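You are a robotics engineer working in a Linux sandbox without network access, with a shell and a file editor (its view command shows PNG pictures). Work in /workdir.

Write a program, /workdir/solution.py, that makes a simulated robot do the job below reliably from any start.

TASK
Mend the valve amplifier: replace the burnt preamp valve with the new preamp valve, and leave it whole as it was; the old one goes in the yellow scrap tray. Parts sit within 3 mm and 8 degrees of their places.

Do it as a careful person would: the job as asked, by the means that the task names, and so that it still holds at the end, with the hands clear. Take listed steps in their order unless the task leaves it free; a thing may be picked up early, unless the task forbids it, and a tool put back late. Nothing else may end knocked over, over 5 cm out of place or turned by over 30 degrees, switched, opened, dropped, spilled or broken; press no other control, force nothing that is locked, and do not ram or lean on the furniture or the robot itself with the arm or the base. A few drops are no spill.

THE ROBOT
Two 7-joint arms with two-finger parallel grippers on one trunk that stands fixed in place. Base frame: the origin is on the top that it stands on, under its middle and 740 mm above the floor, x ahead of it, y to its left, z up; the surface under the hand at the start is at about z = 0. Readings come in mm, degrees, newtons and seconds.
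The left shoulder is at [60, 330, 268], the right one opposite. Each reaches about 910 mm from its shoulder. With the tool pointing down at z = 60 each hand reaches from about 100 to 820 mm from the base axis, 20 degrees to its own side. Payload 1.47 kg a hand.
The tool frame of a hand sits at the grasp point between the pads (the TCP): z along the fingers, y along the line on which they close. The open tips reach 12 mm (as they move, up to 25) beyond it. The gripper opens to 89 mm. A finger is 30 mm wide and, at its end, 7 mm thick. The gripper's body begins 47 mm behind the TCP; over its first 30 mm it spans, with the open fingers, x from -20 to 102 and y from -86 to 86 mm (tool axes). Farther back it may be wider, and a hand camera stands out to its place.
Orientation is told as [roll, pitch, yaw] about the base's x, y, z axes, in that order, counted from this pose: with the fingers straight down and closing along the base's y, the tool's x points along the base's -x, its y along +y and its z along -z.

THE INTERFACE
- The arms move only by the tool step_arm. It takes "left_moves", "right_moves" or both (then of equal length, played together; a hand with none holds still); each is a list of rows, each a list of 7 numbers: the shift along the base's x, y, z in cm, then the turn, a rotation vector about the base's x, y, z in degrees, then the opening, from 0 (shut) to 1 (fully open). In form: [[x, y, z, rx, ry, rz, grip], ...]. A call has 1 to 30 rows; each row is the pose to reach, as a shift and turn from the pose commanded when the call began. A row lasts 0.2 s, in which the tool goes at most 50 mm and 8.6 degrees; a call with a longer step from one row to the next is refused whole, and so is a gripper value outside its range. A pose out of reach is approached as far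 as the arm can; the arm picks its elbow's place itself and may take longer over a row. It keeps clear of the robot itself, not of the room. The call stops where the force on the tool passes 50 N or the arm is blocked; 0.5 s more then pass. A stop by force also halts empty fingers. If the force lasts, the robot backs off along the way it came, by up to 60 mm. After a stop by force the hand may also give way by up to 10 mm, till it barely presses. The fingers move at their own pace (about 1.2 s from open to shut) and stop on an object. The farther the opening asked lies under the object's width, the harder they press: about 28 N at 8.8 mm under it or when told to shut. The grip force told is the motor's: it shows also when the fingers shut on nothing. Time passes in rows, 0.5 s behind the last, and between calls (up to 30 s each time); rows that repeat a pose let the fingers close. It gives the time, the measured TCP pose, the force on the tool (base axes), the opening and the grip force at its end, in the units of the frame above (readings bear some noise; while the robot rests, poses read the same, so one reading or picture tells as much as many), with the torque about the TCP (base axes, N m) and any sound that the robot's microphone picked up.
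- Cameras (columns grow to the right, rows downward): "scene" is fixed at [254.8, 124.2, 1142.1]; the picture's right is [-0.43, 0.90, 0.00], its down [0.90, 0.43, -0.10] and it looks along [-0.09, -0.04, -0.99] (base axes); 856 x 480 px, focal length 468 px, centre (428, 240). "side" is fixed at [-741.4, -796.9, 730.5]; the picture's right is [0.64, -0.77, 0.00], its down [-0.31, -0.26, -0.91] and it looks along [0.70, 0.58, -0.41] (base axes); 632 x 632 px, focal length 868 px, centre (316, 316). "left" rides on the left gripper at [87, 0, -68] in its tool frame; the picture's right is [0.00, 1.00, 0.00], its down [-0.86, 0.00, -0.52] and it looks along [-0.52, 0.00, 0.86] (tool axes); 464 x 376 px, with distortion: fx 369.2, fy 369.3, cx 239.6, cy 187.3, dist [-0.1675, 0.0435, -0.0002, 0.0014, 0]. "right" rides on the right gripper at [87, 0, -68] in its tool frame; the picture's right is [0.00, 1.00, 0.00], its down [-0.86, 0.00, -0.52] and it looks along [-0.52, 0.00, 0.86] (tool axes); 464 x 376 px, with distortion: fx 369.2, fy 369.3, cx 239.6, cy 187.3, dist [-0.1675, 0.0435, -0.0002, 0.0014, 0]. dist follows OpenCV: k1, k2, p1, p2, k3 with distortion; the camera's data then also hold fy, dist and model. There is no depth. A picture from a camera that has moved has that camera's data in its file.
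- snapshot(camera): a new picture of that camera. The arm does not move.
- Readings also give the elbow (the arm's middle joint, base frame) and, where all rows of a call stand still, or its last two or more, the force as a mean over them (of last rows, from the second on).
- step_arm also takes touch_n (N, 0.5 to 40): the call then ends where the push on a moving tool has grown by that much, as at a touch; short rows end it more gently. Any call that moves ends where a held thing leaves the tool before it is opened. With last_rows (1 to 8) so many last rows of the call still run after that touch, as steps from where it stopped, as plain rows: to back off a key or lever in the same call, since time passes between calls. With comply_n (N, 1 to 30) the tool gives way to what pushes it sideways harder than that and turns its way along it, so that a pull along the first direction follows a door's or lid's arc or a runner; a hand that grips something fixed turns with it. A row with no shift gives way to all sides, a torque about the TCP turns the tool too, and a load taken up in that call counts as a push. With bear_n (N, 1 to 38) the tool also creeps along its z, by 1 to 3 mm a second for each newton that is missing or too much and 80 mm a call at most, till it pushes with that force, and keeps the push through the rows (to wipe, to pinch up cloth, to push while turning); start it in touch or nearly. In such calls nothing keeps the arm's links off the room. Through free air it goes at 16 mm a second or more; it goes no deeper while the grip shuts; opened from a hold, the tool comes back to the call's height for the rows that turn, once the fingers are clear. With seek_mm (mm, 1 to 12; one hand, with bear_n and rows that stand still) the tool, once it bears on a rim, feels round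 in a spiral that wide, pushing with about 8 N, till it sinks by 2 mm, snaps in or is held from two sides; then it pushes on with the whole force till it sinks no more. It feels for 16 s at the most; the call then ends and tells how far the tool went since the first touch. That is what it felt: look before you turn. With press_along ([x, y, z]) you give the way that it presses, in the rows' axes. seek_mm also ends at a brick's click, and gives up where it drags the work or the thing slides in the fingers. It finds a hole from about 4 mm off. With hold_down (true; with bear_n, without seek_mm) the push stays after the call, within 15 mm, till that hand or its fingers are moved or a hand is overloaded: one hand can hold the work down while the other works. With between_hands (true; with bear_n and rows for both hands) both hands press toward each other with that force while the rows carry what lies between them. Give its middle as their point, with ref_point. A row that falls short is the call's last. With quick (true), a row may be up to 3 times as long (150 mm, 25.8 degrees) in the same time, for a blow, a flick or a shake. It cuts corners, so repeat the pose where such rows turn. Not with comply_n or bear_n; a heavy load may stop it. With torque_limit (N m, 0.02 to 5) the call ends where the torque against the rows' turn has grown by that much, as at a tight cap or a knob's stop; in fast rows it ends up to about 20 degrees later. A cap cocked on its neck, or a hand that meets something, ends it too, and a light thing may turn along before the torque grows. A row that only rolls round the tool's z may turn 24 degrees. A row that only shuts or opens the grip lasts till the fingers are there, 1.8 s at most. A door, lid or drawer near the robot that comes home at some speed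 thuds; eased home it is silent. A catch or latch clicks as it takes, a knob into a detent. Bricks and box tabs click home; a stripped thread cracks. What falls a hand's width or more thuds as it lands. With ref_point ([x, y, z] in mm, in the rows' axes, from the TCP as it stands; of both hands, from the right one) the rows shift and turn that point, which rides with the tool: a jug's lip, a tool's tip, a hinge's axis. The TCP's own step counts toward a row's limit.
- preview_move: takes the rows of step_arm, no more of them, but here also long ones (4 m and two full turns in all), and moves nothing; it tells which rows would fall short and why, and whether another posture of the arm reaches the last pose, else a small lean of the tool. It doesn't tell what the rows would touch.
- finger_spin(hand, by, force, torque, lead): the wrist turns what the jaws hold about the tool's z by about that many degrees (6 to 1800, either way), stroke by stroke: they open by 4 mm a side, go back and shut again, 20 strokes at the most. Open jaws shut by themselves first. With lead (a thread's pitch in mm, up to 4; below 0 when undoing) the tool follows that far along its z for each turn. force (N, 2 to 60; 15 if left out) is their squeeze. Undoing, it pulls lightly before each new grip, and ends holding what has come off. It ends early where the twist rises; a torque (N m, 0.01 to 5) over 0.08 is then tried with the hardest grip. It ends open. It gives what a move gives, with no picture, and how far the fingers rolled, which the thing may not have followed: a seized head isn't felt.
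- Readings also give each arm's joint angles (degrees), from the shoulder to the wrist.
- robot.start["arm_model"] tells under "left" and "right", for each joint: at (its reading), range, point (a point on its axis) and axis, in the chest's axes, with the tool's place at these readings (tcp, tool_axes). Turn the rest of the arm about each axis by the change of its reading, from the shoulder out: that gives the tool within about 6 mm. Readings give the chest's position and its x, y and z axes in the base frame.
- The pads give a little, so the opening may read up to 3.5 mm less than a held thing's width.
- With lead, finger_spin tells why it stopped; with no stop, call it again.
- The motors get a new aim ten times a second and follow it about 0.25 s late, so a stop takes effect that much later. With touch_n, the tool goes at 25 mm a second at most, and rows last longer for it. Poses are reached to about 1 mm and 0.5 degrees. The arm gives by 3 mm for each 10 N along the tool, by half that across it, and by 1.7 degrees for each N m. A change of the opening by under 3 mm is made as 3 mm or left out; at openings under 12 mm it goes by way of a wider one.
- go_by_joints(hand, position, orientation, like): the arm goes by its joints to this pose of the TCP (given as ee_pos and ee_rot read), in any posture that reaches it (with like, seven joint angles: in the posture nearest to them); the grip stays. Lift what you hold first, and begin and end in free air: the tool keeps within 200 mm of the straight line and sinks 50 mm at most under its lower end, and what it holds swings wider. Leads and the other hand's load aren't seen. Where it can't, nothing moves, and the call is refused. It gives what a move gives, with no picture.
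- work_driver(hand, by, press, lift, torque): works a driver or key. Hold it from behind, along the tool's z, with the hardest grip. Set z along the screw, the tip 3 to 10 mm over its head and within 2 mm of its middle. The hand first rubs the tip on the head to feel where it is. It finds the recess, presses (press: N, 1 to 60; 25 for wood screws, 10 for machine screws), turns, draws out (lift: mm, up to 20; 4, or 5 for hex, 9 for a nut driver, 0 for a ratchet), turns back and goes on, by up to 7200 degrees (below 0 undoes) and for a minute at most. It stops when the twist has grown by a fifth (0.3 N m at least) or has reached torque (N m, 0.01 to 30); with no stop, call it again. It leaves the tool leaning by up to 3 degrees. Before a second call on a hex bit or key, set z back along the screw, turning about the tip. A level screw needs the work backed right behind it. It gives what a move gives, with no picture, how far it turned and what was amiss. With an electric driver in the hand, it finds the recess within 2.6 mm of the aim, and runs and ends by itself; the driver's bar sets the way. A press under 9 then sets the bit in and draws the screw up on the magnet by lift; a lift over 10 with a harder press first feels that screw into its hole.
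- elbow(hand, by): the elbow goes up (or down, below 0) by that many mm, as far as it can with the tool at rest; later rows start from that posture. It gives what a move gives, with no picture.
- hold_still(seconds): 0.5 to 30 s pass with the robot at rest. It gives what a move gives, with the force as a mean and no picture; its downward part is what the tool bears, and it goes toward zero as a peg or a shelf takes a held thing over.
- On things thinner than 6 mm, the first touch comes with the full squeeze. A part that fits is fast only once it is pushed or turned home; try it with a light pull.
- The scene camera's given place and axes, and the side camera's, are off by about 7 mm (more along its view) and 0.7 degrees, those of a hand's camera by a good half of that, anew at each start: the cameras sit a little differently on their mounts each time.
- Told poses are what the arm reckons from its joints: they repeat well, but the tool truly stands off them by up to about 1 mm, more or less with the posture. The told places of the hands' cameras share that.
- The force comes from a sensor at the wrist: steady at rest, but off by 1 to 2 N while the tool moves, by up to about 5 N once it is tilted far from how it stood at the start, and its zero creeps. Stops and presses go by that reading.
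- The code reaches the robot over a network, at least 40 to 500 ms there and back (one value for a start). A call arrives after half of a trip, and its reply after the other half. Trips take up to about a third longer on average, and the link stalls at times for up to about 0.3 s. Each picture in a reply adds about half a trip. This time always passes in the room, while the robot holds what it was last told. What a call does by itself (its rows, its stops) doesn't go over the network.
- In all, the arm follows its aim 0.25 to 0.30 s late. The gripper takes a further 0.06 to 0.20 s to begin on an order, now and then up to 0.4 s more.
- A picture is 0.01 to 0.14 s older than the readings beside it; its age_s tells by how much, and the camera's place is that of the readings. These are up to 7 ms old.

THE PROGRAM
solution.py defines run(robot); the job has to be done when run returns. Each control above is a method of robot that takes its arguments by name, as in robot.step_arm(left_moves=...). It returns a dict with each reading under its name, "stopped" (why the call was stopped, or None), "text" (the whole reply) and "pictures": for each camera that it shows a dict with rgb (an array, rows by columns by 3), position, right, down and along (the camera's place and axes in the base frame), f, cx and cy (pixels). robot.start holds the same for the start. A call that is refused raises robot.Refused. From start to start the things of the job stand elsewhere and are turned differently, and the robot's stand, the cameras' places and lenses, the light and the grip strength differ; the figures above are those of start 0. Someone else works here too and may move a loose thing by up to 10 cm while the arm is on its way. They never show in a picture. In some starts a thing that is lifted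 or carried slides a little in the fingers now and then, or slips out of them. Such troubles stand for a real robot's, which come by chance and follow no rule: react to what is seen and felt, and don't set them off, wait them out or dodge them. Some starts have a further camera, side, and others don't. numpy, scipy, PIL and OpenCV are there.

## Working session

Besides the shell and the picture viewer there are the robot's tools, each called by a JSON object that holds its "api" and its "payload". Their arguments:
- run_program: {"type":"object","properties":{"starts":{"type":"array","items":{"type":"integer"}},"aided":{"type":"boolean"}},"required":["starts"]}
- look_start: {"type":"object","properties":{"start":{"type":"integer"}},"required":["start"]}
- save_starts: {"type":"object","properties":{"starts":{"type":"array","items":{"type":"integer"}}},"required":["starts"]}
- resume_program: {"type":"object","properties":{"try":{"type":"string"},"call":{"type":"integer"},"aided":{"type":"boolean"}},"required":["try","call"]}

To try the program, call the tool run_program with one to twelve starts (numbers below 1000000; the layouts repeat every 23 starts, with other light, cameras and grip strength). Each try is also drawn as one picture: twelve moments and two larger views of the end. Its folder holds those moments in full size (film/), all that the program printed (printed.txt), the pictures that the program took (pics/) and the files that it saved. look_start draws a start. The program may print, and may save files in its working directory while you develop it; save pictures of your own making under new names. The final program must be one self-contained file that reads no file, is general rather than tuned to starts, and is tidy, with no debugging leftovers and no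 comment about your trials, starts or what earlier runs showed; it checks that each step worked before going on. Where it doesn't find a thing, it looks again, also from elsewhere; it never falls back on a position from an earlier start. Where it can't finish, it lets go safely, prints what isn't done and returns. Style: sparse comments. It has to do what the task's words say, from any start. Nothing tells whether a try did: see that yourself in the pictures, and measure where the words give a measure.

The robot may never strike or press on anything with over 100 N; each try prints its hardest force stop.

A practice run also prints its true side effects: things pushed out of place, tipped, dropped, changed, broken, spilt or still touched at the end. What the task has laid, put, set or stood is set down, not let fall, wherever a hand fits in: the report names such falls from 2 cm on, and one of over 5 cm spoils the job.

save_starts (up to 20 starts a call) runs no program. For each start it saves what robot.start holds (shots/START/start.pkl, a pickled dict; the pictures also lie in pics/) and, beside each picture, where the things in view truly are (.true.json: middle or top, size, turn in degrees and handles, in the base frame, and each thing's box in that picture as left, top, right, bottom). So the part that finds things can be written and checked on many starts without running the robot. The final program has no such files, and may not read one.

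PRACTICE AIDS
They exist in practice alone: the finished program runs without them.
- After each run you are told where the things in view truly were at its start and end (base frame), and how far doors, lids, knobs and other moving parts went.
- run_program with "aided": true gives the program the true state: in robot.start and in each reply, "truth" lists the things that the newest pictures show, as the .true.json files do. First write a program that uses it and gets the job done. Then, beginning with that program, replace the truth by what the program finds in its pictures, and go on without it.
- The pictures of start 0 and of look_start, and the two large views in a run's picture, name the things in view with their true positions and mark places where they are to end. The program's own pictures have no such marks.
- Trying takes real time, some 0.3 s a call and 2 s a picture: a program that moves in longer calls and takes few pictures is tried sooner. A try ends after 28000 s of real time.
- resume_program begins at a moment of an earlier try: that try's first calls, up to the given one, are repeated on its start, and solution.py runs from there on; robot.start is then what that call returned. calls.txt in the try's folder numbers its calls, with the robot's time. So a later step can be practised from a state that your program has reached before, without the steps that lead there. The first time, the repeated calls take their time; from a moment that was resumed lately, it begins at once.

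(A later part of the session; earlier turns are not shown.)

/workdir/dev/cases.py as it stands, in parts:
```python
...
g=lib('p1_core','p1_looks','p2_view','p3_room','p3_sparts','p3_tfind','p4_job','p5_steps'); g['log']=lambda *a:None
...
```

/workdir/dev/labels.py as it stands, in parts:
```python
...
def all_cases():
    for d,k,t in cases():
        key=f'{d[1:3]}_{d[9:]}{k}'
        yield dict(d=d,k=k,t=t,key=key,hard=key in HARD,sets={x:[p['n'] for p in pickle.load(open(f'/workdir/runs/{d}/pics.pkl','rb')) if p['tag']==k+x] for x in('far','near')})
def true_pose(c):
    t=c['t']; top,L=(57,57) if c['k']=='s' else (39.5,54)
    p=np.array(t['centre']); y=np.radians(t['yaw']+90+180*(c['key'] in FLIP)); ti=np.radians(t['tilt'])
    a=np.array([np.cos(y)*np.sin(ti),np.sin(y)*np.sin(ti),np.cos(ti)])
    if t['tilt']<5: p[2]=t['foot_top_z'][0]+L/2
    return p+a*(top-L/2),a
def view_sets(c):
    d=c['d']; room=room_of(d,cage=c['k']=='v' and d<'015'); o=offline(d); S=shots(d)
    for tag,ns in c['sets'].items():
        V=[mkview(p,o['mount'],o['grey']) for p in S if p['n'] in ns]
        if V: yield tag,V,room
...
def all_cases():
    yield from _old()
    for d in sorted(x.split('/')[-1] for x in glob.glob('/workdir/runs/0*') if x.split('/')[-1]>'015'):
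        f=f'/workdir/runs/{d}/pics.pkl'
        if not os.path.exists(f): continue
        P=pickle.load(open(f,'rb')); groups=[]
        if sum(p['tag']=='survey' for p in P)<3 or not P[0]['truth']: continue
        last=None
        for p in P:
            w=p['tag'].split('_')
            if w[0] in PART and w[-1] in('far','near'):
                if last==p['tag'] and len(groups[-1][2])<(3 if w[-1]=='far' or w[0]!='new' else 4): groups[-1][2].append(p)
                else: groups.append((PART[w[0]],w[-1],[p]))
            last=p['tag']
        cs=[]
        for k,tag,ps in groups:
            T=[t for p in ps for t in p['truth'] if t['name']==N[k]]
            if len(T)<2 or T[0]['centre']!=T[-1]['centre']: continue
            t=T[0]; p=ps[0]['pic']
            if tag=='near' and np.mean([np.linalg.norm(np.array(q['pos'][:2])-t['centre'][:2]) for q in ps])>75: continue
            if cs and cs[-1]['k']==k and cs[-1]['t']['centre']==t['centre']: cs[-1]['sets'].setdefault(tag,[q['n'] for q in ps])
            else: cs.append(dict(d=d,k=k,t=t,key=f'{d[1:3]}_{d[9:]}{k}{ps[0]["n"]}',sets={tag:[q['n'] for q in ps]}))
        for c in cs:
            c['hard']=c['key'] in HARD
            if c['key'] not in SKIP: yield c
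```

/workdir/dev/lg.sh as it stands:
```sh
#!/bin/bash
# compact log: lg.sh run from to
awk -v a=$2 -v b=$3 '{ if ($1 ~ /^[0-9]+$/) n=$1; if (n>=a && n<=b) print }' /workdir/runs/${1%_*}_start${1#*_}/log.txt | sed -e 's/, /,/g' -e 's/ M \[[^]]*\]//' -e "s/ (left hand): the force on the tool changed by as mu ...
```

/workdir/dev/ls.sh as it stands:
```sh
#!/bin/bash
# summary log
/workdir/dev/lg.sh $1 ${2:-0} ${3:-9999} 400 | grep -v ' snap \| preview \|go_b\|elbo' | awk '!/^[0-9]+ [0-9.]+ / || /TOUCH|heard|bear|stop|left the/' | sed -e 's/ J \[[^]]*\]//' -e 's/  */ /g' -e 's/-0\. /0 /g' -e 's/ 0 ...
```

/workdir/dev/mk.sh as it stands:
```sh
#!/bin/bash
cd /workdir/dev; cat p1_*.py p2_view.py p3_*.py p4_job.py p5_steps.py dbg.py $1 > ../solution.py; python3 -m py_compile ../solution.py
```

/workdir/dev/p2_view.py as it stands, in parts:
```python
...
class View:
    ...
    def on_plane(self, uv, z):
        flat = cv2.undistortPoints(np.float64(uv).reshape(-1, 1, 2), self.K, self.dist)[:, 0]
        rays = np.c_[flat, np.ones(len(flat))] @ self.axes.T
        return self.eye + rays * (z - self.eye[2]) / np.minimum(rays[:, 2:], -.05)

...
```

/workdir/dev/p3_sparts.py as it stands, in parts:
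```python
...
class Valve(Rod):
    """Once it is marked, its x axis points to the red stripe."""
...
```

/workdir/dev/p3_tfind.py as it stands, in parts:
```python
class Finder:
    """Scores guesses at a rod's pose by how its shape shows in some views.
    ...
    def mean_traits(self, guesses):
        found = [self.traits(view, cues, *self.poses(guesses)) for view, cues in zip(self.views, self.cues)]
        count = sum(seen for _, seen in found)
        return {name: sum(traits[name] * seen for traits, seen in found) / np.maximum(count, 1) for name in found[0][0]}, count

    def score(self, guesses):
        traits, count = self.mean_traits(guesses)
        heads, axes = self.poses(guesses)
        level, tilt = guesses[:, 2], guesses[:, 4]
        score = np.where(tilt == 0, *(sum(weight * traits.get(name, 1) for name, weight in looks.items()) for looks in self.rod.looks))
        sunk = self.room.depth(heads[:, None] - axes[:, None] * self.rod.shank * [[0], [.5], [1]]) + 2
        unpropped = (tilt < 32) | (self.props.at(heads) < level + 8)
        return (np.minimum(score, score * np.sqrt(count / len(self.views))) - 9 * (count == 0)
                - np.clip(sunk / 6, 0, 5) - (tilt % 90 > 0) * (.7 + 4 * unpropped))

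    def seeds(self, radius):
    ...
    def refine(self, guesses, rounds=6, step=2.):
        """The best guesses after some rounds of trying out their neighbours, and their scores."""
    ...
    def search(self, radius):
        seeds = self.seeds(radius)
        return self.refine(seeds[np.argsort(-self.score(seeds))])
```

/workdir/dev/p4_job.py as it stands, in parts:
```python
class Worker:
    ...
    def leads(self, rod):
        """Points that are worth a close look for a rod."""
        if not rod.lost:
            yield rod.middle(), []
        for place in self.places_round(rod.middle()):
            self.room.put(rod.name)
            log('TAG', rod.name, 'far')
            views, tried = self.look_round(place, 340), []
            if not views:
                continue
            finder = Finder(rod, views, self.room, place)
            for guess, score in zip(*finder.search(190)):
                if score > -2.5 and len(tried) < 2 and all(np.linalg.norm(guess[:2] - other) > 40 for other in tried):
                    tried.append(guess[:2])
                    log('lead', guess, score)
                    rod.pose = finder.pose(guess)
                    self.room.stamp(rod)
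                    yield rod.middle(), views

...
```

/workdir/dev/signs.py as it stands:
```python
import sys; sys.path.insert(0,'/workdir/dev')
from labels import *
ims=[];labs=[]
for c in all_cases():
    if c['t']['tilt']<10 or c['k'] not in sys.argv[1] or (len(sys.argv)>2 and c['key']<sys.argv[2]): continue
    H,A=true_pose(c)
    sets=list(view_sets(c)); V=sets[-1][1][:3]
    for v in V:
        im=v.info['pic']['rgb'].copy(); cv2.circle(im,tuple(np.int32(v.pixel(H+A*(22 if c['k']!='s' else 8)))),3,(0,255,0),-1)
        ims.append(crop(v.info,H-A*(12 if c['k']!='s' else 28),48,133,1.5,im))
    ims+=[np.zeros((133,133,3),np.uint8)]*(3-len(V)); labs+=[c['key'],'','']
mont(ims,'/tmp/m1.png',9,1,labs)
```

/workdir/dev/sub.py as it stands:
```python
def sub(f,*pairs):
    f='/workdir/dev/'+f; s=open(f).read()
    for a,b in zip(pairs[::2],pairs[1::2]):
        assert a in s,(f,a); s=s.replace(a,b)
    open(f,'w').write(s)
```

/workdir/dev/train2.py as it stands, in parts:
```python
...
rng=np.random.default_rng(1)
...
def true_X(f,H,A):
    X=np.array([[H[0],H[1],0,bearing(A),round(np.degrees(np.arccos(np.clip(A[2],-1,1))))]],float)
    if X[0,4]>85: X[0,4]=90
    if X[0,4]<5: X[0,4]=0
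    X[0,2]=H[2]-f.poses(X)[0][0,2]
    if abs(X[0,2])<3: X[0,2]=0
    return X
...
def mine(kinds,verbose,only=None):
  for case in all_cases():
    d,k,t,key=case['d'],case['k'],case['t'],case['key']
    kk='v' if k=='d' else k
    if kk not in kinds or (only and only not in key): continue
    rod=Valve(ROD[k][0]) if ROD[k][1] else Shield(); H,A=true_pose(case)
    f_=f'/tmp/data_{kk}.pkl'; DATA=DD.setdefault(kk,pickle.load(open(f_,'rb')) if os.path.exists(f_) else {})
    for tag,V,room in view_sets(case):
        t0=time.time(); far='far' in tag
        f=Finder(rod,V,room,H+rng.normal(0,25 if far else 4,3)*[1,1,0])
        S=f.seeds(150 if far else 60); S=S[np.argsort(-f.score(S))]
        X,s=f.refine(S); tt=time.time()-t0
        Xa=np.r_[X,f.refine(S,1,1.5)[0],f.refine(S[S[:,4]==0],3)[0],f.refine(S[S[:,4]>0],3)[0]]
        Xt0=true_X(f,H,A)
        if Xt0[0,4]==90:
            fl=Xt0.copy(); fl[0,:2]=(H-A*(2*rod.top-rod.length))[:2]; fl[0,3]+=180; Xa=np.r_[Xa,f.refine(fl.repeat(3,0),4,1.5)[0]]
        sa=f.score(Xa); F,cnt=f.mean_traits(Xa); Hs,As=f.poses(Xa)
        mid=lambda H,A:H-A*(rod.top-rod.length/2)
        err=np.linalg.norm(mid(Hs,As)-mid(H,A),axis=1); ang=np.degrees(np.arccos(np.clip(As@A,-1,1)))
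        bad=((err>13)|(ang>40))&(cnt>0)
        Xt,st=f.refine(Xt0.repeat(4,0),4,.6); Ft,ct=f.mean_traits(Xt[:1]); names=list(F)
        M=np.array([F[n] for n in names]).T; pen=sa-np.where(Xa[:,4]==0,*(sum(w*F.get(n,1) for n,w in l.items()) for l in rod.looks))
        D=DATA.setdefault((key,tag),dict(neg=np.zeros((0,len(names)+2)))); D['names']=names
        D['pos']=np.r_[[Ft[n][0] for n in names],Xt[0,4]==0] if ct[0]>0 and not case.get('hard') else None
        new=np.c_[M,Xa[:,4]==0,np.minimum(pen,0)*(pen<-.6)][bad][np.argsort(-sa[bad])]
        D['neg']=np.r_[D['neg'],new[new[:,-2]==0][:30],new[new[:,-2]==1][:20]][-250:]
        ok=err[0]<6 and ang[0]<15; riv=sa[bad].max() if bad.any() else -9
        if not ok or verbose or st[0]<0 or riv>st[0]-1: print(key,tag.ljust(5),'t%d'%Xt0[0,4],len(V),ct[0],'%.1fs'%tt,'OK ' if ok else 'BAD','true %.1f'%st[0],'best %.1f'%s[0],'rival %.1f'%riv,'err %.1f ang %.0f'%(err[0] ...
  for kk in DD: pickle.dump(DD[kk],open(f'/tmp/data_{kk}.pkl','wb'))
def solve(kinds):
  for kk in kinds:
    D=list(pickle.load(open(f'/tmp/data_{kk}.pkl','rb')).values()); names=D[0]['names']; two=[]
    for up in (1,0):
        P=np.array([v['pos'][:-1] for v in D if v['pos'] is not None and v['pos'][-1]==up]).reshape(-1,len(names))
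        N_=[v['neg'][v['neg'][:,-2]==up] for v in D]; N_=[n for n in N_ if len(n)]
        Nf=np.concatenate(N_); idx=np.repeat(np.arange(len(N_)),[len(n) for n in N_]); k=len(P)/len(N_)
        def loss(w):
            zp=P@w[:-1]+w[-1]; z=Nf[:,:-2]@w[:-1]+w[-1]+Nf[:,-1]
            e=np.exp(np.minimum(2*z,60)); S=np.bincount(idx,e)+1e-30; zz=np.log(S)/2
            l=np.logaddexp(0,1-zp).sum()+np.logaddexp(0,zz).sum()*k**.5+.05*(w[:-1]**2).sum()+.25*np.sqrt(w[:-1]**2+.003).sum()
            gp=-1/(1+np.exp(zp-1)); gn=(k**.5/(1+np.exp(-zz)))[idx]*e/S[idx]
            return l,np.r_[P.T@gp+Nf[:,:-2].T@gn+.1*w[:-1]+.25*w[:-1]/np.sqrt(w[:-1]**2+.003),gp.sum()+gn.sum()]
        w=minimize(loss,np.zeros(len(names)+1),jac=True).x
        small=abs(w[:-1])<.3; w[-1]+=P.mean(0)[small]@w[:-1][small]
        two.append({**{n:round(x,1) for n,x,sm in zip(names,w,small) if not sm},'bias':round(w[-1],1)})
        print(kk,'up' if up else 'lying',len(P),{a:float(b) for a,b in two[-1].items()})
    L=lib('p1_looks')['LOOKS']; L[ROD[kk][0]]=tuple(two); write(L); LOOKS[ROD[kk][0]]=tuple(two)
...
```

```bash
cd /workdir/dev && ./lg.sh 025_42 200 260 430 | grep -v " snap " | cut -c1-380; ./ls.sh 025_28 95 330 170 | grep -v "^refit"
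```

```text
200 410.4 [387.1,518.3,370.8] [0.0,-0.2,-165.0] F [-0.1,0.3,0.3] w 30.0 J [-51,-19,17,112,5,86,-20]  
202 415.1 [288.6,484.5,157.7] [0.2,-0.1,90.2] F [-0.1,0.3,0.7] w 30.0 J [-32,-34,-1,160,-1,55,-122]  
grasp 0.27 30 [288.88 484.69 115.96] [-0.    0.   90.28]
refit cage 1 [-0.2  -0.45 -0.   -0.   -0.    0.22] 0.95 | T [288.0,485.0,55.0] -90.0 0
204 417.3 [288.5,484.6,157.9] [0.2,-0.1,90.3] F [-0.1,0.3,0.3] w 30.0 J [-32,-34,-1,160,-1,55,-122]  
205 420.5 [288.6,484.2,115.7] [0.2,-0.1,90.3] F [-0.2,0.6,0.2] w 30.0 J [-32,-29,-2,164,-1,45,-122] {'touch_n': 4} 
206 422.3 [288.5,484.2,115.8] [0.1,-0.1,90.3] F [0.1,0.5,0.3] w 12.0 J [-32,-29,-2,164,-1,45,-122]  
refit cage 1 [-0.53 -0.07  0.    0.   -0.    0.26] 0.47 | T [288.0,485.0,55.0] -90.0 0
208 427.7 [288.6,483.8,216.3] [0.2,-0.1,90.3] F [0.0,0.3,-2.8] w 12.0 J [-32,-39,-1,152,-1,66,-122]  
210 430.7 [245.1,355.1,234.7] [-0.1,-0.4,90.4] F [-0.3,0.1,0.1] w 0.0 J [-22,-64,10,160,9,84,-108]  ['heard: thud','stopped in row 6 (left hand): the held thing left the tool; the commanded pose is now the measured one']
TROUBLE the arm was stopped on its way | T [262.0,405.0,55.0] -90.0 0
211 432.3 [245.0,355.0,259.8] [-0.1,-0.3,90.4] F [-0.1,0.2,0.1] w 0.0 J [-22,-63,9,155,8,87,-108]  
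213 435.9 [209.9,320.9,396.5] [0.0,-0.4,45.1] F [0.2,0.0,0.0] w 0.0 J [-6,-60,3,131,3,108,-138]  
216 440.5 [296.4,265.9,371.1] [0.0,-0.5,120.3] F [-0.2,0.3,0.4] w 0.0 J [-36,-53,26,128,21,101,-75]  
219 446.6 [296.6,444.6,370.8] [0.0,-0.5,-119.8] F [0.0,0.1,0.2] w 0.0 J [-84,-53,31,125,24,102,0]  
refit cage 3 [-1.51 -0.43 -0.03 -0.    0.   -1.85] 0.72 | T [262.0,405.0,55.0] -90.0 0
221 450.0 [296.5,444.5,370.8] [0.0,-0.5,-119.9] F [-0.1,0.0,0.2] w 30.0 J [-84,-53,31,125,24,102,0]  
223 456.0 [262.3,404.5,157.2] [0.0,-0.2,90.4] F [-0.1,0.3,0.3] w 30.0 J [-32,-54,12,169,11,64,-119]  
grasp 0.36 30 [262.51 404.52 115.97] [-0.    0.   90.15]
refit cage 1 [-0.4  -0.2  -0.   -0.    0.    0.06] 0.85 | T [262.0,405.0,55.0] -90.0 0
225 458.3 [262.3,404.6,157.4] [0.0,-0.3,90.5] F [0.1,0.3,0.3] w 30.0 J [-32,-54,12,169,11,64,-119]  
226 461.3 [262.3,404.7,115.4] [0.0,-0.3,90.5] F [0.0,0.3,0.3] w 30.0 J [-31,-48,13,174,12,54,-119] {'touch_n': 4} 
227 463.1 [262.2,404.7,115.4] [0.0,-0.3,90.4] F [-0.8,0.2,0.1] w 12.0 J [-31,-48,13,174,12,54,-119]  
refit cage 1 [-0.22  0.12  0.   -0.   -0.   -0.21] 0.4 | T [262.0,405.0,55.0] -90.0 0
229 468.5 [262.1,404.6,215.7] [-0.1,-0.3,90.5] F [0.1,0.5,-2.9] w 12.0 J [-33,-56,10,160,9,75,-119]  
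231 474.5 [135.9,20.7,275.2] [-0.1,-0.4,90.1] F [0.2,0.5,-2.7] w 12.0 J [-16,-79,49,131,52,110,-69]  
refit cage 1 [-0.09 -0.01  0.55  0.08 -0.04 -0.23] 0.47 | T [136.0,21.0,215.0] -90.0 0
refit cage 1 [-0.83 -0.05  1.03  0.38  0.15 -0.07] 0.61 | T [136.0,21.0,215.0] -90.0 0
refit cage 1 [-0.83 -0.05  1.03  0.39  0.15 -0.06] 0.61 | T [136.0,21.0,215.0] -90.0 0
233 477.1 [135.9,20.7,265.3] [-0.1,-0.4,90.1] F [0.0,0.1,-2.6] w 12.0 J [-16,-79,50,132,53,109,-69]  
234 482.6 [135.5,20.4,199.6] [-0.1,-0.4,90.1] F [0.0,0.3,-2.7] w 12.0 J [-13,-85,58,141,61,105,-69] {'touch_n': 4} 
235 485.5 [135.4,20.4,177.0] [-0.1,-0.3,90.1] F [-0.2,0.2,-1.9] w 12.0 J [-11,-86,61,143,64,104,-69] {'touch_n': 4} ["stopped in row 10 TOUCH
236 488.6 [135.0,20.1,175.8] [-0.2,-0.3,90.0] F [-4.5,4.0,19.9] w 12.0 J [-11,-86,61,143,64,103,-69] {'bear_n': 22} ['heard: snap']
237 490.0 [135.0,20.1,175.8] [-0.1,-0.3,90.0] F [-3.2,0.2,6.3] w 12.0 J [-11,-86,61,143,64,103,-69]  
238 492.1 [135.0,20.1,175.7] [-0.1,-0.3,90.0] F [-0.2,0.2,0.5] w 25.5 J [-11,-86,61,143,64,103,-69]  
239 494.2 [135.7,20.7,214.0] [-0.1,-0.3,90.0] F [-0.2,0.3,0.4] w 25.5 J [-13,-83,56,139,59,105,-69]  
refit cage 1 [ 0.03  0.03 -0.39 -0.    0.    0.11] 0.93 | T [135.0,20.0,115.0] -90.0 0
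off [ 0.03  0.03 -0.39] 0.11 0.93 | T [135.0,20.0,115.0] -90.0 0
241 497.1 [135.2,20.9,320.6] [-0.1,-0.2,90.0] F [-0.1,0.2,0.2] w 25.5 J [-18,-74,45,124,48,113,-68]  
found [ 111.6 -132.2 0 91.21 37.57] -2.1 | T [112.0,-139.0,24.0] 14.0 42
lead [ 73.55 -19.84 0 -8.7 0 ] -1.83
found [ 96.49 -21.28 60. 179.83 90. ] 0.94 | T [112.0,-139.0,24.0] 14.0 42
grasp 385.18 29 [101.99 -21.3 87.5 ] [ 0 0 179.83]
sight [-2.05 -8.11 0 ] -7.52 | T [112.0,-139.0,24.0] 14.0 42
amp 0.728421 [134.65 19.65 0 ] 0.52
lead [ 114.48 -122.73 0 100.29 90. ] 0.55
found [ 111.26 -126.56 0 92.15 90. ] -0.85 | T [112.0,-139.0,24.0] 14.0 42
lead [ 104.13 -129.52 0 116. 61.33] 2.85
found [ 108.66 -127.25 0 100.95 90. ] -1.8 | T [112.0,-139.0,24.0] 14.0 42
TROUBLE the new valve is out of reach | T [112.0,-139.0,24.0] 14.0 42
found [ 112.01 -133.14 0 84.46 36.71] -0.61 | T [112.0,-139.0,24.0] 14.0 42
grasp 130.43 39 [ 109.05 -146.02 44.73] [ 9.99 3.03 -99.85]
sight [ 3.28 4.11 -0.35] -3.18 | T [112.0,-139.0,24.0] 14.0 42
202 354.9 [181.9,651.3,42.3] [-0.3,44.9,-0.1] F [0.2,-1.7,2.0] w 20.4 {'touch_n': 2} ["stopped in row 7 TOUCH
found [166.86 652.97 0 8.37 0 ] 3.4 | T [166.0,652.0,27.0] 106.0 0
stripe [0. 0.01 0.1 0.45] 32 | T [166.0,652.0,27.0] 106.0 0
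grasp 13.71 39 [166.86 652.97 48. ] [ 0 0 -174.57]
sight [-2.85 -1.98 0 ] 5.17 | T [166.0,652.0,27.0] 106.0 0
stripe [0.71] 10 | T [166.0,653.0,27.0] 106.0 0
stripe [0.84] 0 | T [136.0,76.0,130.0] -89.0 1
236 413.2 [133.5,76.1,116.8] [-0.2,0.1,-9.1] F [-0.5,1.2,2.7] w 20.7 {'touch_n': 4} ["stopped in row 5 TOUCH
237 415.9 [133.4,76.3,109.2] [0.1,0.1,-9.1] F [-2.1,6.9,14.1] w 20.7 {'bear_n': 16} ['heard: snap']
stripe [0.81] 4 | T [135.0,76.0,89.0] -88.0 1
off [0 0 1.77] 4.21 0.87 | T [135.0,76.0,89.0] -88.0 1
grasp 13.68 44 [258.51 243.78 56.3 ] [ 0 0. 45.05]
lead [258.96 242.7 0 -19.36 0 ] 3.0
found [261.9 243.5 0 -5.11 0 ] 1.3 | T [260.0,245.0,29.0] -45.0 0
grasp 13.7 44 [261.9 243.5 51. ] [ 0 0. 93.43]
282 491.0 [134.9,76.1,116.7] [-0.1,-0.2,0.0] F [0.0,0.8,0.9] w 25.5 {'touch_n': 4} ["stopped in row 22 TOUCH
283 493.8 [135.1,76.0,108.5] [0.3,-0.4,0.0] F [-3.5,10.9,22.3] w 25.5 {'bear_n': 20} ['heard: snap']
off [-0.11 0.04 -0.19] 0.0 1.0 | T [135.0,76.0,89.0] -144.0 0
grasp 0.05 30 [288.63 492.03 116.2 ] [ 0 0. 90.05]
303 533.6 [134.9,20.0,177.6] [-0.1,0.1,89.8] F [-0.3,0.1,-1.8] w 11.9 {'touch_n': 4} ["stopped in row 10 TOUCH
304 536.5 [134.8,19.8,176.2] [-0.1,0.1,89.8] F [-4.3,8.9,19.2] w 11.9 {'bear_n': 22} ['heard: snap']
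off [ 0.27 0.19 -0.88] -0.0 0.92 | T [135.0,20.0,115.0] -90.0 0
```

```bash
cd /workdir/dev && python3 - <<'E'
from sub import sub
sub('labels.py',"cs[-1]['sets'].setdefault(tag,[q['n'] for q in ps])","cs[-1]['sets'][tag+('' if tag not in cs[-1]['sets'] else str(ps[0]['n']))]=[q['n'] for q in ps]")
E
cat > t_l5.py <<'E'
from labels import *
globals().update({k:v for k,v in g.items() if k not in('log',)})
from train2 import true_X
for c in all_cases():
    if c['k']!='v' or not 10<c['t']['tilt']<85: continue
    H,A=true_pose(c); rod=Valve('new valve')
    for tag,V,room in view_sets(c):
        near=np.mean([v.on_plane([[239,187]],25)[0] for v in V],0)
        if np.linalg.norm(near[:2]-H[:2])>(150 if 'far' in tag else 45): continue
        f=Finder(rod,V,room,near); X,s=f.search(190 if 'far' in tag else 45)
        Xt,st=f.refine(true_X(f,H,A).repeat(4,0),4,.6)
        print(c['key'],tag,len(V),'best',X[0].round(),round(s[0],1),f.mean_traits(X[:1])[1],'true',Xt[0].round(),round(st[0],1),f.mean_traits(Xt[:1])[1],flush=True)
E
OMP_NUM_THREADS=1 python3 t_l5.py
```

```text
10_5v far 3 best [ 111. -132.    0.   86.   43.] 1.3 [3] true [ 111. -132.    0.   90.   44.] -0.2 [3]
10_5v near 3 best [ 116. -126.    0.   95.   84.] -0.0 [2] true [ 111. -132.    0.   96.   36.] -0.4 [3]
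13_5v far 2 best [ 107. -127.    0.  102.   70.] 2.1 [1] true [ 110. -132.    0.   96.   38.] -0.2 [2]
13_5v near 3 best [ 111. -132.    0.   91.   37.] 1.6 [2] true [ 111. -132.    0.   93.   38.] 1.0 [2]
14_51v far 3 best [ 111. -127.    0.   95.   90.] -2.0 [2] true [ 111. -131.    0.  101.   48.] -2.1 [3]
14_51v near 3 best [ 112. -132.    0.   89.   40.] 1.2 [3] true [ 111. -132.    0.   97.   36.] -0.4 [3]
16_5v80 far 3 best [ 105. -128.    0.  101.   76.] 1.0 [2] true [ 110. -132.    0.   91.   42.] -1.1 [3]
16_5v80 near 4 best [ 111. -132.    0.   91.   35.] 0.5 [4] true [ 112. -132.    0.   95.   38.] -0.8 [4]
16_5v80 near106 4 best [ 112. -132.    0.   91.   34.] -0.6 [4] true [ 111. -132.    0.  100.   35.] -1.1 [4]
16_5v80 near121 4 best [ 112. -132.    0.   86.   40.] 1.3 [3] true [ 110. -132.    0.   97.   37.] 0.9 [3]
20_5v94 far 3 best [ 101. -129.    0.  101.   90.] 2.0 [1] true [ 109. -131.    0.  105.   44.] -2.0 [2]
20_5v94 near 4 best [ 112. -133.    0.   89.   33.] -1.0 [4] true [ 111. -132.    0.   95.   36.] -1.8 [4]
20_5v94 near147 4 best [ 103. -128.    0.  105.   90.] -0.4 [2] true [ 110. -131.    0.   97.   41.] -2.3 [4]
23_28v81 far 3 best [ 112. -132.    0.   85.   40.] -0.9 [3] true [ 112. -131.    0.   96.   41.] -1.9 [3]
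23_28v81 near 4 best [ 118. -129.    0.   81.   90.] -1.2 [2] true [ 111. -131.    0.  103.   43.] -2.4 [4]
24_28v103 far 3 best [ 112. -132.    0.   83.   41.] -1.2 [3] true [ 111. -132.    0.  103.   37.] -2.4 [3]
24_28v103 near 4 best [ 112. -127.    0.   86.   90.] -1.3 [2] true [ 111. -131.    0.   95.   43.] -2.7 [4]
24_28v103 near168 4 best [ 111. -132.    0.   85.   33.] -1.7 [4] true [ 111. -131.    0.   92.   42.] -2.2 [4]
25_28v81 far 3 best [ 111. -132.    0.   86.   42.] -0.1 [3] true [ 112. -132.    0.   91.   42.] -1.4 [3]
25_28v81 near 4 best [ 118. -130.    0.   71.   90.] -1.3 [2] true [ 111. -132.    0.  102.   39.] -2.1 [4]
25_28v81 near138 4 best [ 113. -131.    0.   97.   42.] -0.1 [4] true [ 112. -131.    0.  102.   43.] -0.6 [4]
25_28v81 near161 4 best [ 108. -126.    0.  114.   63.] -1.4 [2] true [ 111. -131.    0.   94.   42.] -2.1 [4]
25_28v81 near176 4 best [ 110. -132.    0.  100.   34.] -0.5 [4] true [ 110. -132.    0.  100.   34.] -0.4 [4]
```

```bash
cd /workdir/dev && python3 - <<'E'
from sub import sub
sub('p3_tfind.py',"""        return (np.minimum(score, score * np.sqrt(count / len(self.views))) - 9 * (count == 0)
                - np.clip(sunk / 6, 0, 5) - (tilt % 90 > 0) * (.7 + 4 * unpropped))
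""","""        seen = count / len(self.views)
        return (np.minimum(score, score * np.sqrt(seen)) - 3 * (1 - seen) - 9 * (seen == 0)
                - np.clip(sunk / 6, 0, 5) - (tilt % 90 > 0) * (.3 + 4 * unpropped) - (level > 30))
""")
sub('p4_job.py',"if score > -2.5 and len(tried)","if score > -3 and len(tried)")
sub('labels.py',"""            if len(T)<2 or T[0]['centre']!=T[-1]['centre']: continue
""","""            if not T and len(ps)>1:
                cs.append(dict(d=d,k=k,t=dict(centre=[2000,2000,27],yaw=0,tilt=0,foot_top_z=[0,54]),key=f'{d[1:3]}_{d[9:]}{k}{ps[0]["n"]}x',sets={tag:[q['n'] for q in ps]})); continue
            if len(T)<2 or T[0]['centre']!=T[-1]['centre']: continue
""","""            if tag=='near' and np.mean([np.linalg.norm(np.array(q['pos'][:2])-t['centre'][:2]) for q in ps])>75: continue
            if cs and cs[-1]['k']==k and cs[-1]['t']['centre']==t['centre']: cs[-1]['sets'][tag+('' if tag not in cs[-1]['sets'] else str(ps[0]['n']))]=[q['n'] for q in ps]
""","""            same=[c for c in cs if c['k']==k and c['t']['centre']==t['centre']]
            if same: same[-1]['sets'][tag+('' if tag not in same[-1]['sets'] else str(ps[0]['n']))]=[q['n'] for q in ps]
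""")
sub('train2.py',"""        f=Finder(rod,V,room,H+rng.normal(0,25 if far else 4,3)*[1,1,0])
""","""        M_=[np.eye(3)-np.outer(v.axes[:,2],v.axes[:,2]) for v in V]; aim=np.linalg.solve(sum(M_)+1e-6*np.eye(3),sum(m@v.eye for m,v in zip(M_,V)))
        away=d>'015' and len(V)>1 and np.linalg.norm((aim-H)[:2])>(150 if far else 50)
        if len(V)<2 and d>'015': continue
        f=Finder(rod,V,room,aim if away else H+rng.normal(0,25 if far else 4,3)*[1,1,0])
""","S=f.seeds(150 if far else 60); S=","S=f.seeds(150 if far else 60)\n        if not len(S): continue\n        S=",
"if ct[0]>0 and not case.get('hard') else None","if ct[0]>0 and not case.get('hard') and not away else None; D['w']=1+1.5*(15<Xt0[0,4]<75)",
"        if not ok or verbose","        if away:\n            if riv>-3.5: print(key,tag,'AWAY rival %.1f'%riv,X[0].round(),flush=True)\n        elif not ok or verbose",
"        N_=[v['neg']","        Wp=np.array([v.get('w',1) for v in D if v['pos'] is not None and v['pos'][-1]==up])\n        N_=[v['neg']",
"l=np.logaddexp(0,1-zp).sum()","l=(Wp*np.logaddexp(0,1-zp)).sum()","gp=-1/(1+np.exp(zp-1))","gp=-Wp/(1+np.exp(zp-1))")
E
python3 signs.py vso 20; rm -f /tmp/data_*.pkl.bak; for k in v o s; do cp /tmp/data_$k.pkl /tmp/data_$k.pkl.bak; done
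```

```text
(no output)
```

View /tmp/m1.png

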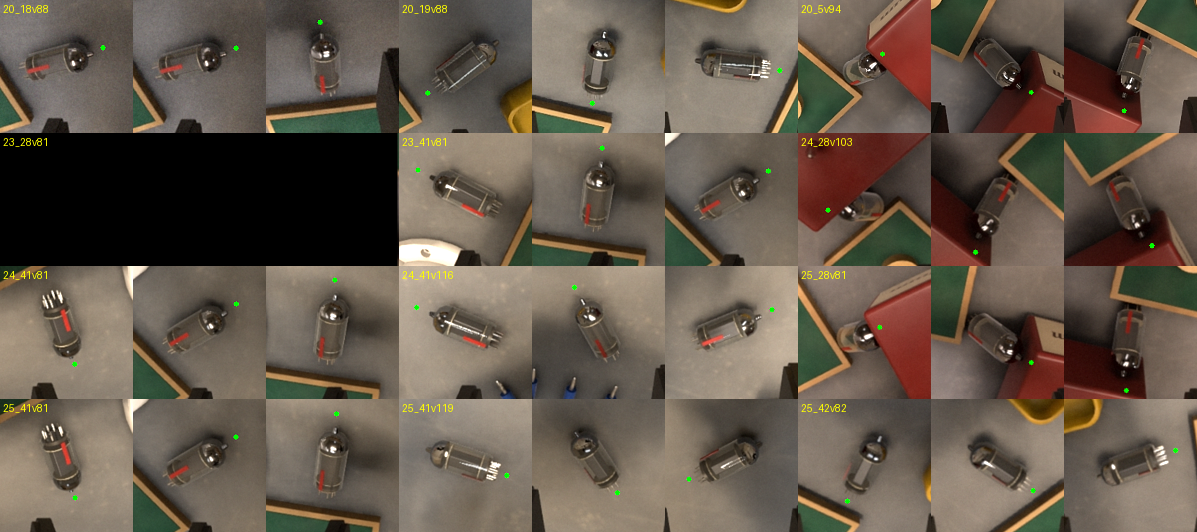

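```bash
cd /workdir/dev && sed -i "s/^FLIP={/FLIP={'20_19v88','25_41v119','25_42v82',/" labels.py && rm /tmp/data_v.pkl && cp p1_looks.py old/p1_looks_b.py && (OMP_NUM_THREADS=1 nohup python3 train2.py v 4 > /tmp/train_v.txt 2>&1 &) ; ./mk.sh ""
```

```text
(no output)
```

{"api": "run_program", "payload": {"starts": [46,47,48,49,53,54], "aided": true}}

```text
start 46: the program ran to its end; ended at 344 s after 212 calls; force stops 0; side effects: none; picture: runs/026_start46/film.png
truly, at the start (base frame, mm): new preamp valve middle [107.0, -235.0, 39.0], turned -140.0 degrees; power valve middle [135.0, 20.0, 100.0], turned -90.0 degrees; rectifier valve middle [135.0, -36.0, 96.0], turned -90.0 degrees; valve shield middle [135.0, 76.0, 89.0], turned -90.0 degrees; valve cage middle [135.0, 20.0, 115.0], turned -90.0 degrees; yellow scrap tray top [265.0, -332.0, 4.0], turned 90.0 degrees; amplifier leaflet middle [458.0, 176.0, 133.0], turned -109.0 degrees; blue mini plug middle [374.0, -292.0, 5.0], turned 90.0 degrees; blue mini plug middle [374.0, -328.0, 5.0], turned 90.0 degrees; blue mini plug middle [374.0, -258.0, 5.0], turned 90.0 degrees; yellow scrap tray middle [265.0, -332.0, 13.0], turned -90.0 degrees; blue mini plug middle [374.0, -222.0, 5.0], turned 90.0 degrees; blue harness lead middle [449.0, -309.0, 2.0]; blue mini plug middle [374.0, -188.0, 5.0], turned 90.0 degrees; blue harness lead middle [449.0, -239.0, 2.0]; blue mini plug middle [374.0, -152.0, 5.0], turned 90.0 degrees
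truly, at the end (base frame, mm): new preamp valve middle [135.0, 76.0, 89.0], turned -90.0 degrees; power valve middle [135.0, 20.0, 100.0], turned -90.0 degrees; rectifier valve middle [135.0, -36.0, 96.0], turned -90.0 degrees; valve shield middle [135.0, 76.0, 89.0], turned -97.0 degrees; valve cage middle [135.0, 20.0, 115.0], turned -90.0 degrees; burnt preamp valve middle [264.0, -330.0, 31.0], turned -118.0 degrees; yellow scrap tray top [265.0, -332.0, 4.0], turned 90.0 degrees; valve amplifier middle [158.0, 20.0, 59.0], turned -90.0 degrees; spare valve board middle [111.0, -202.0, 11.0], turned -77.0 degrees; amplifier leaflet middle [458.0, 176.0, 133.0], turned -109.0 degrees; blue mini plug middle [374.0, -152.0, 5.0], turned 90.0 degrees; blue mini plug middle [374.0, -188.0, 5.0], turned 90.0 degrees
Trouble: the cage did not come up.
The amplifier is mended.

start 47: the program ran to its end; ended at 290 s after 162 calls; force stops 0; side effects: none; picture: runs/026_start47/film.png
truly, at the start (base frame, mm): new preamp valve middle [131.0, -202.0, 39.0], turned -113.0 degrees; power valve middle [135.0, 20.0, 100.0], turned -90.0 degrees; rectifier valve middle [135.0, -36.0, 96.0], turned -90.0 degrees; valve shield middle [135.0, 76.0, 89.0], turned -90.0 degrees; valve cage middle [135.0, 20.0, 115.0], turned -90.0 degrees; yellow scrap tray top [265.0, -332.0, 4.0], turned 90.0 degrees; amplifier leaflet middle [460.0, 141.0, 133.0], turned -88.0 degrees; blue mini plug middle [374.0, -292.0, 5.0], turned 90.0 degrees; blue mini plug middle [374.0, -328.0, 5.0], turned 90.0 degrees; blue mini plug middle [374.0, -258.0, 5.0], turned 90.0 degrees; yellow scrap tray middle [265.0, -332.0, 13.0], turned -90.0 degrees; blue mini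 plug middle [374.0, -222.0, 5.0], turned 90.0 degrees; blue harness lead middle [449.0, -309.0, 2.0]; blue mini plug middle [374.0, -188.0, 5.0], turned 90.0 degrees; blue harness lead middle [449.0, -239.0, 2.0]; blue mini plug middle [374.0, -152.0, 5.0], turned 90.0 degrees
truly, at the end (base frame, mm): new preamp valve middle [135.0, 76.0, 89.0], turned -90.0 degrees; power valve middle [135.0, 20.0, 100.0], turned -90.0 degrees; rectifier valve middle [135.0, -36.0, 96.0], turned -90.0 degrees; valve shield middle [135.0, 76.0, 89.0], turned -90.0 degrees; valve cage middle [135.0, 20.0, 115.0], turned -90.0 degrees; burnt preamp valve middle [267.0, -333.0, 31.0], turned -118.0 degrees; yellow scrap tray top [265.0, -332.0, 4.0], turned 90.0 degrees; valve amplifier middle [158.0, 20.0, 59.0], turned -90.0 degrees; spare valve board middle [88.0, -197.0, 11.0], turned -93.0 degrees; amplifier leaflet middle [460.0, 141.0, 133.0], turned -88.0 degrees; blue mini plug middle [374.0, -152.0, 5.0], turned 90.0 degrees; blue mini plug middle [374.0, -188.0, 5.0], turned 90.0 degrees
The amplifier is mended.

start 48: the program ran to its end; ended at 329 s after 191 calls; force stops 0; side effects: none; picture: runs/026_start48/film.png
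truly, at the start (base frame, mm): new preamp valve middle [115.0, -221.0, 39.0], turned 76.0 degrees; power valve middle [135.0, 70.0, 100.0], turned -90.0 degrees; rectifier valve middle [135.0, 14.0, 96.0], turned -90.0 degrees; valve shield middle [135.0, 126.0, 89.0], turned -90.0 degrees; valve cage middle [135.0, 70.0, 115.0], turned -90.0 degrees; yellow scrap tray top [265.0, -282.0, 4.0], turned 90.0 degrees; blue mini plug middle [374.0, -138.0, 5.0], turned 90.0 degrees; blue mini plug middle [374.0, -102.0, 5.0], turned 90.0 degrees; blue mini plug middle [374.0, -172.0, 5.0], turned 90.0 degrees; blue mini plug middle [374.0, -208.0, 5.0], turned 90.0 degrees; amplifier leaflet middle [466.0, 230.0, 133.0], turned -84.0 degrees; blue harness lead middle [449.0, -119.0, 2.0]; blue harness lead middle [449.0, -189.0, 2.0]; blue mini plug middle [374.0, -242.0, 5.0], turned 90.0 degrees; blue mini plug middle [374.0, -278.0, 5.0], turned 90.0 degrees; blue harness lead middle [449.0, -259.0, 2.0]
truly, at the end (base frame, mm): new preamp valve middle [135.0, 126.0, 89.0], turned -91.0 degrees; power valve middle [135.0, 70.0, 100.0], turned -90.0 degrees; rectifier valve middle [135.0, 14.0, 96.0], turned -90.0 degrees; valve shield middle [135.0, 126.0, 89.0], turned -92.0 degrees; valve cage middle [135.0, 70.0, 115.0], turned -90.0 degrees; burnt preamp valve middle [265.0, -283.0, 31.0], turned -132.0 degrees; yellow scrap tray top [265.0, -282.0, 4.0], turned 90.0 degrees; valve amplifier middle [158.0, 70.0, 59.0], turned -90.0 degrees; spare valve board middle [127.0, -186.0, 11.0], turned -105.0 degrees; blue mini plug middle [374.0, -102.0, 5.0], turned 90.0 degrees; amplifier leaflet middle [466.0, 230.0, 133.0], turned -84.0 degrees; blue mini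 plug middle [374.0, -138.0, 5.0], turned 90.0 degrees
The amplifier is mended.

start 49: the program ran to its end; ended at 329 s after 189 calls; force stops 0; side effects: none; picture: runs/026_start49/film.png
truly, at the start (base frame, mm): new preamp valve middle [148.0, -101.0, 27.0], turned -39.0 degrees; valve cage middle [135.0, 70.0, 115.0], turned -90.0 degrees; yellow scrap tray top [265.0, -282.0, 4.0], turned 90.0 degrees; amplifier leaflet middle [450.0, 165.0, 133.0], turned -97.0 degrees; blue mini plug middle [374.0, -138.0, 5.0], turned 90.0 degrees; blue mini plug middle [374.0, -172.0, 5.0], turned 90.0 degrees; blue mini plug middle [374.0, -102.0, 5.0], turned 90.0 degrees; blue mini plug middle [374.0, -208.0, 5.0], turned 90.0 degrees; blue mini plug middle [374.0, -242.0, 5.0], turned 90.0 degrees; blue harness lead middle [449.0, -119.0, 2.0]; blue harness lead middle [449.0, -189.0, 2.0]; valve amplifier middle [158.0, 70.0, 59.0], turned -90.0 degrees; blue mini plug middle [374.0, -278.0, 5.0], turned 90.0 degrees; blue harness lead middle [449.0, -259.0, 2.0]; yellow scrap tray middle [265.0, -282.0, 13.0], turned -90.0 degrees
truly, at the end (base frame, mm): new preamp valve middle [135.0, 126.0, 89.0], turned -90.0 degrees; valve cage middle [135.0, 70.0, 115.0], turned -90.0 degrees; burnt preamp valve middle [264.0, -282.0, 31.0], turned -118.0 degrees; yellow scrap tray top [265.0, -282.0, 4.0], turned 90.0 degrees; valve amplifier middle [158.0, 70.0, 59.0], turned -90.0 degrees; spare valve board middle [92.0, -160.0, 11.0], turned -92.0 degrees; amplifier leaflet middle [450.0, 165.0, 133.0], turned -97.0 degrees; blue mini plug middle [374.0, -102.0, 5.0], turned 90.0 degrees; blue mini plug middle [374.0, -138.0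, 5.0], turned 90.0 degrees
The amplifier is mended.

start 53: the program ran to its end; ended at 417 s after 206 calls; force stops 0; side effects: none; picture: runs/026_start53/film.png
truly, at the start (base frame, mm): new preamp valve middle [67.0, -219.0, 39.0], turned -20.0 degrees; power valve middle [135.0, 20.0, 100.0], turned -90.0 degrees; rectifier valve middle [135.0, -36.0, 96.0], turned -90.0 degrees; valve shield middle [135.0, 76.0, 89.0], turned -90.0 degrees; valve cage middle [135.0, 20.0, 115.0], turned -90.0 degrees; yellow scrap tray top [265.0, -332.0, 4.0], turned 90.0 degrees; amplifier leaflet middle [456.0, 154.0, 133.0], turned -69.0 degrees; blue mini plug middle [374.0, -328.0, 5.0], turned 90.0 degrees; blue mini plug middle [374.0, -292.0, 5.0], turned 90.0 degrees; yellow scrap tray middle [265.0, -332.0, 13.0], turned -90.0 degrees; blue mini plug middle [374.0, -258.0, 5.0], turned 90.0 degrees; blue mini plug middle [374.0, -222.0, 5.0], turned 90.0 degrees; blue harness lead middle [449.0, -309.0, 2.0]; blue mini plug middle [374.0, -188.0, 5.0], turned 90.0 degrees; blue harness lead middle [449.0, -239.0, 2.0]; blue mini plug middle [374.0, -152.0, 5.0], turned 90.0 degrees
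truly, at the end (base frame, mm): new preamp valve middle [135.0, 76.0, 89.0], turned -89.0 degrees; power valve middle [135.0, 20.0, 100.0], turned -90.0 degrees; rectifier valve middle [135.0, -36.0, 96.0], turned -90.0 degrees; valve shield middle [135.0, 76.0, 89.0], turned -90.0 degrees; valve cage middle [135.0, 20.0, 115.0], turned -90.0 degrees; burnt preamp valve middle [268.0, -331.0, 31.0], turned -138.0 degrees; yellow scrap tray top [265.0, -332.0, 4.0], turned 90.0 degrees; valve amplifier middle [158.0, 20.0, 59.0], turned -90.0 degrees; spare valve board middle [102.0, -213.0, 11.0], turned -92.0 degrees; amplifier leaflet middle [456.0, 154.0, 133.0], turned -69.0 degrees; blue mini plug middle [374.0, -152.0, 5.0], turned 90.0 degrees; blue mini plug middle [374.0, -188.0, 5.0], turned 90.0 degrees
The amplifier is mended.

start 54: the program ran to its end; ended at 297 s after 183 calls; force stops 0; side effects: none; picture: runs/026_start54/film.png
truly, at the start (base frame, mm): new preamp valve middle [145.0, -181.0, 39.0], turned 73.0 degrees; power valve middle [135.0, 20.0, 100.0], turned -90.0 degrees; rectifier valve middle [135.0, -36.0, 96.0], turned -90.0 degrees; valve shield middle [135.0, 76.0, 89.0], turned -90.0 degrees; valve cage middle [135.0, 20.0, 115.0], turned -90.0 degrees; yellow scrap tray top [265.0, -332.0, 4.0], turned 90.0 degrees; amplifier leaflet middle [449.0, 138.0, 133.0], turned -91.0 degrees; valve amplifier middle [158.0, 20.0, 59.0], turned -90.0 degrees; blue mini plug middle [374.0, -152.0, 5.0], turned 90.0 degrees; blue harness lead middle [449.0, -169.0, 2.0]; blue mini plug middle [374.0, -222.0, 5.0], turned 90.0 degrees; blue mini plug middle [374.0, -188.0, 5.0], turned 90.0 degrees; blue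 mini plug middle [374.0, -258.0, 5.0], turned 90.0 degrees; blue mini plug middle [374.0, -292.0, 5.0], turned 90.0 degrees; yellow scrap tray middle [265.0, -332.0, 13.0], turned -90.0 degrees; blue mini plug middle [374.0, -328.0, 5.0], turned 90.0 degrees
truly, at the end (base frame, mm): new preamp valve middle [135.0, 76.0, 89.0], turned -90.0 degrees; power valve middle [135.0, 20.0, 100.0], turned -90.0 degrees; rectifier valve middle [135.0, -36.0, 96.0], turned -90.0 degrees; valve shield middle [135.0, 76.0, 89.0], turned -90.0 degrees; valve cage middle [135.0, 20.0, 115.0], turned -90.0 degrees; burnt preamp valve middle [267.0, -331.0, 31.0], turned -150.0 degrees; yellow scrap tray top [265.0, -332.0, 4.0], turned 90.0 degrees; valve amplifier middle [158.0, 20.0, 59.0], turned -90.0 degrees; spare valve board middle [106.0, -206.0, 11.0], turned -91.0 degrees; amplifier leaflet middle [449.0, 138.0, 133.0], turned -91.0 degrees; blue mini plug middle [374.0, -152.0, 5.0], turned 90.0 degrees; blue mini plug middle [374.0, -188.0, 5.0], turned 90.0 degrees
Trouble: the arm was stopped on its way.
The amplifier is mended.
```

```bash
pgrep -af train2; cat /tmp/train_v.txt; cd /workdir/runs; ls | tail -12; grep -c leant 026_*/log.txt; grep -n TROUBLE 026_*/log.txt
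```

```text
024_start28
024_start29
024_start41
025_start28
025_start41
025_start42
026_start46
026_start47
026_start48
026_start49
026_start53
026_start54
026_start46/log.txt:0
026_start47/log.txt:0
026_start48/log.txt:0
026_start49/log.txt:0
026_start53/log.txt:0
026_start54/log.txt:0
026_start46/log.txt:33:TROUBLE the cage did not come up | T [135.0, 20.0, 116.0] -90.0 0
026_start54/log.txt:34:TROUBLE the arm was stopped on its way | T [258.0, 390.0, 55.0] -90.0 0
```

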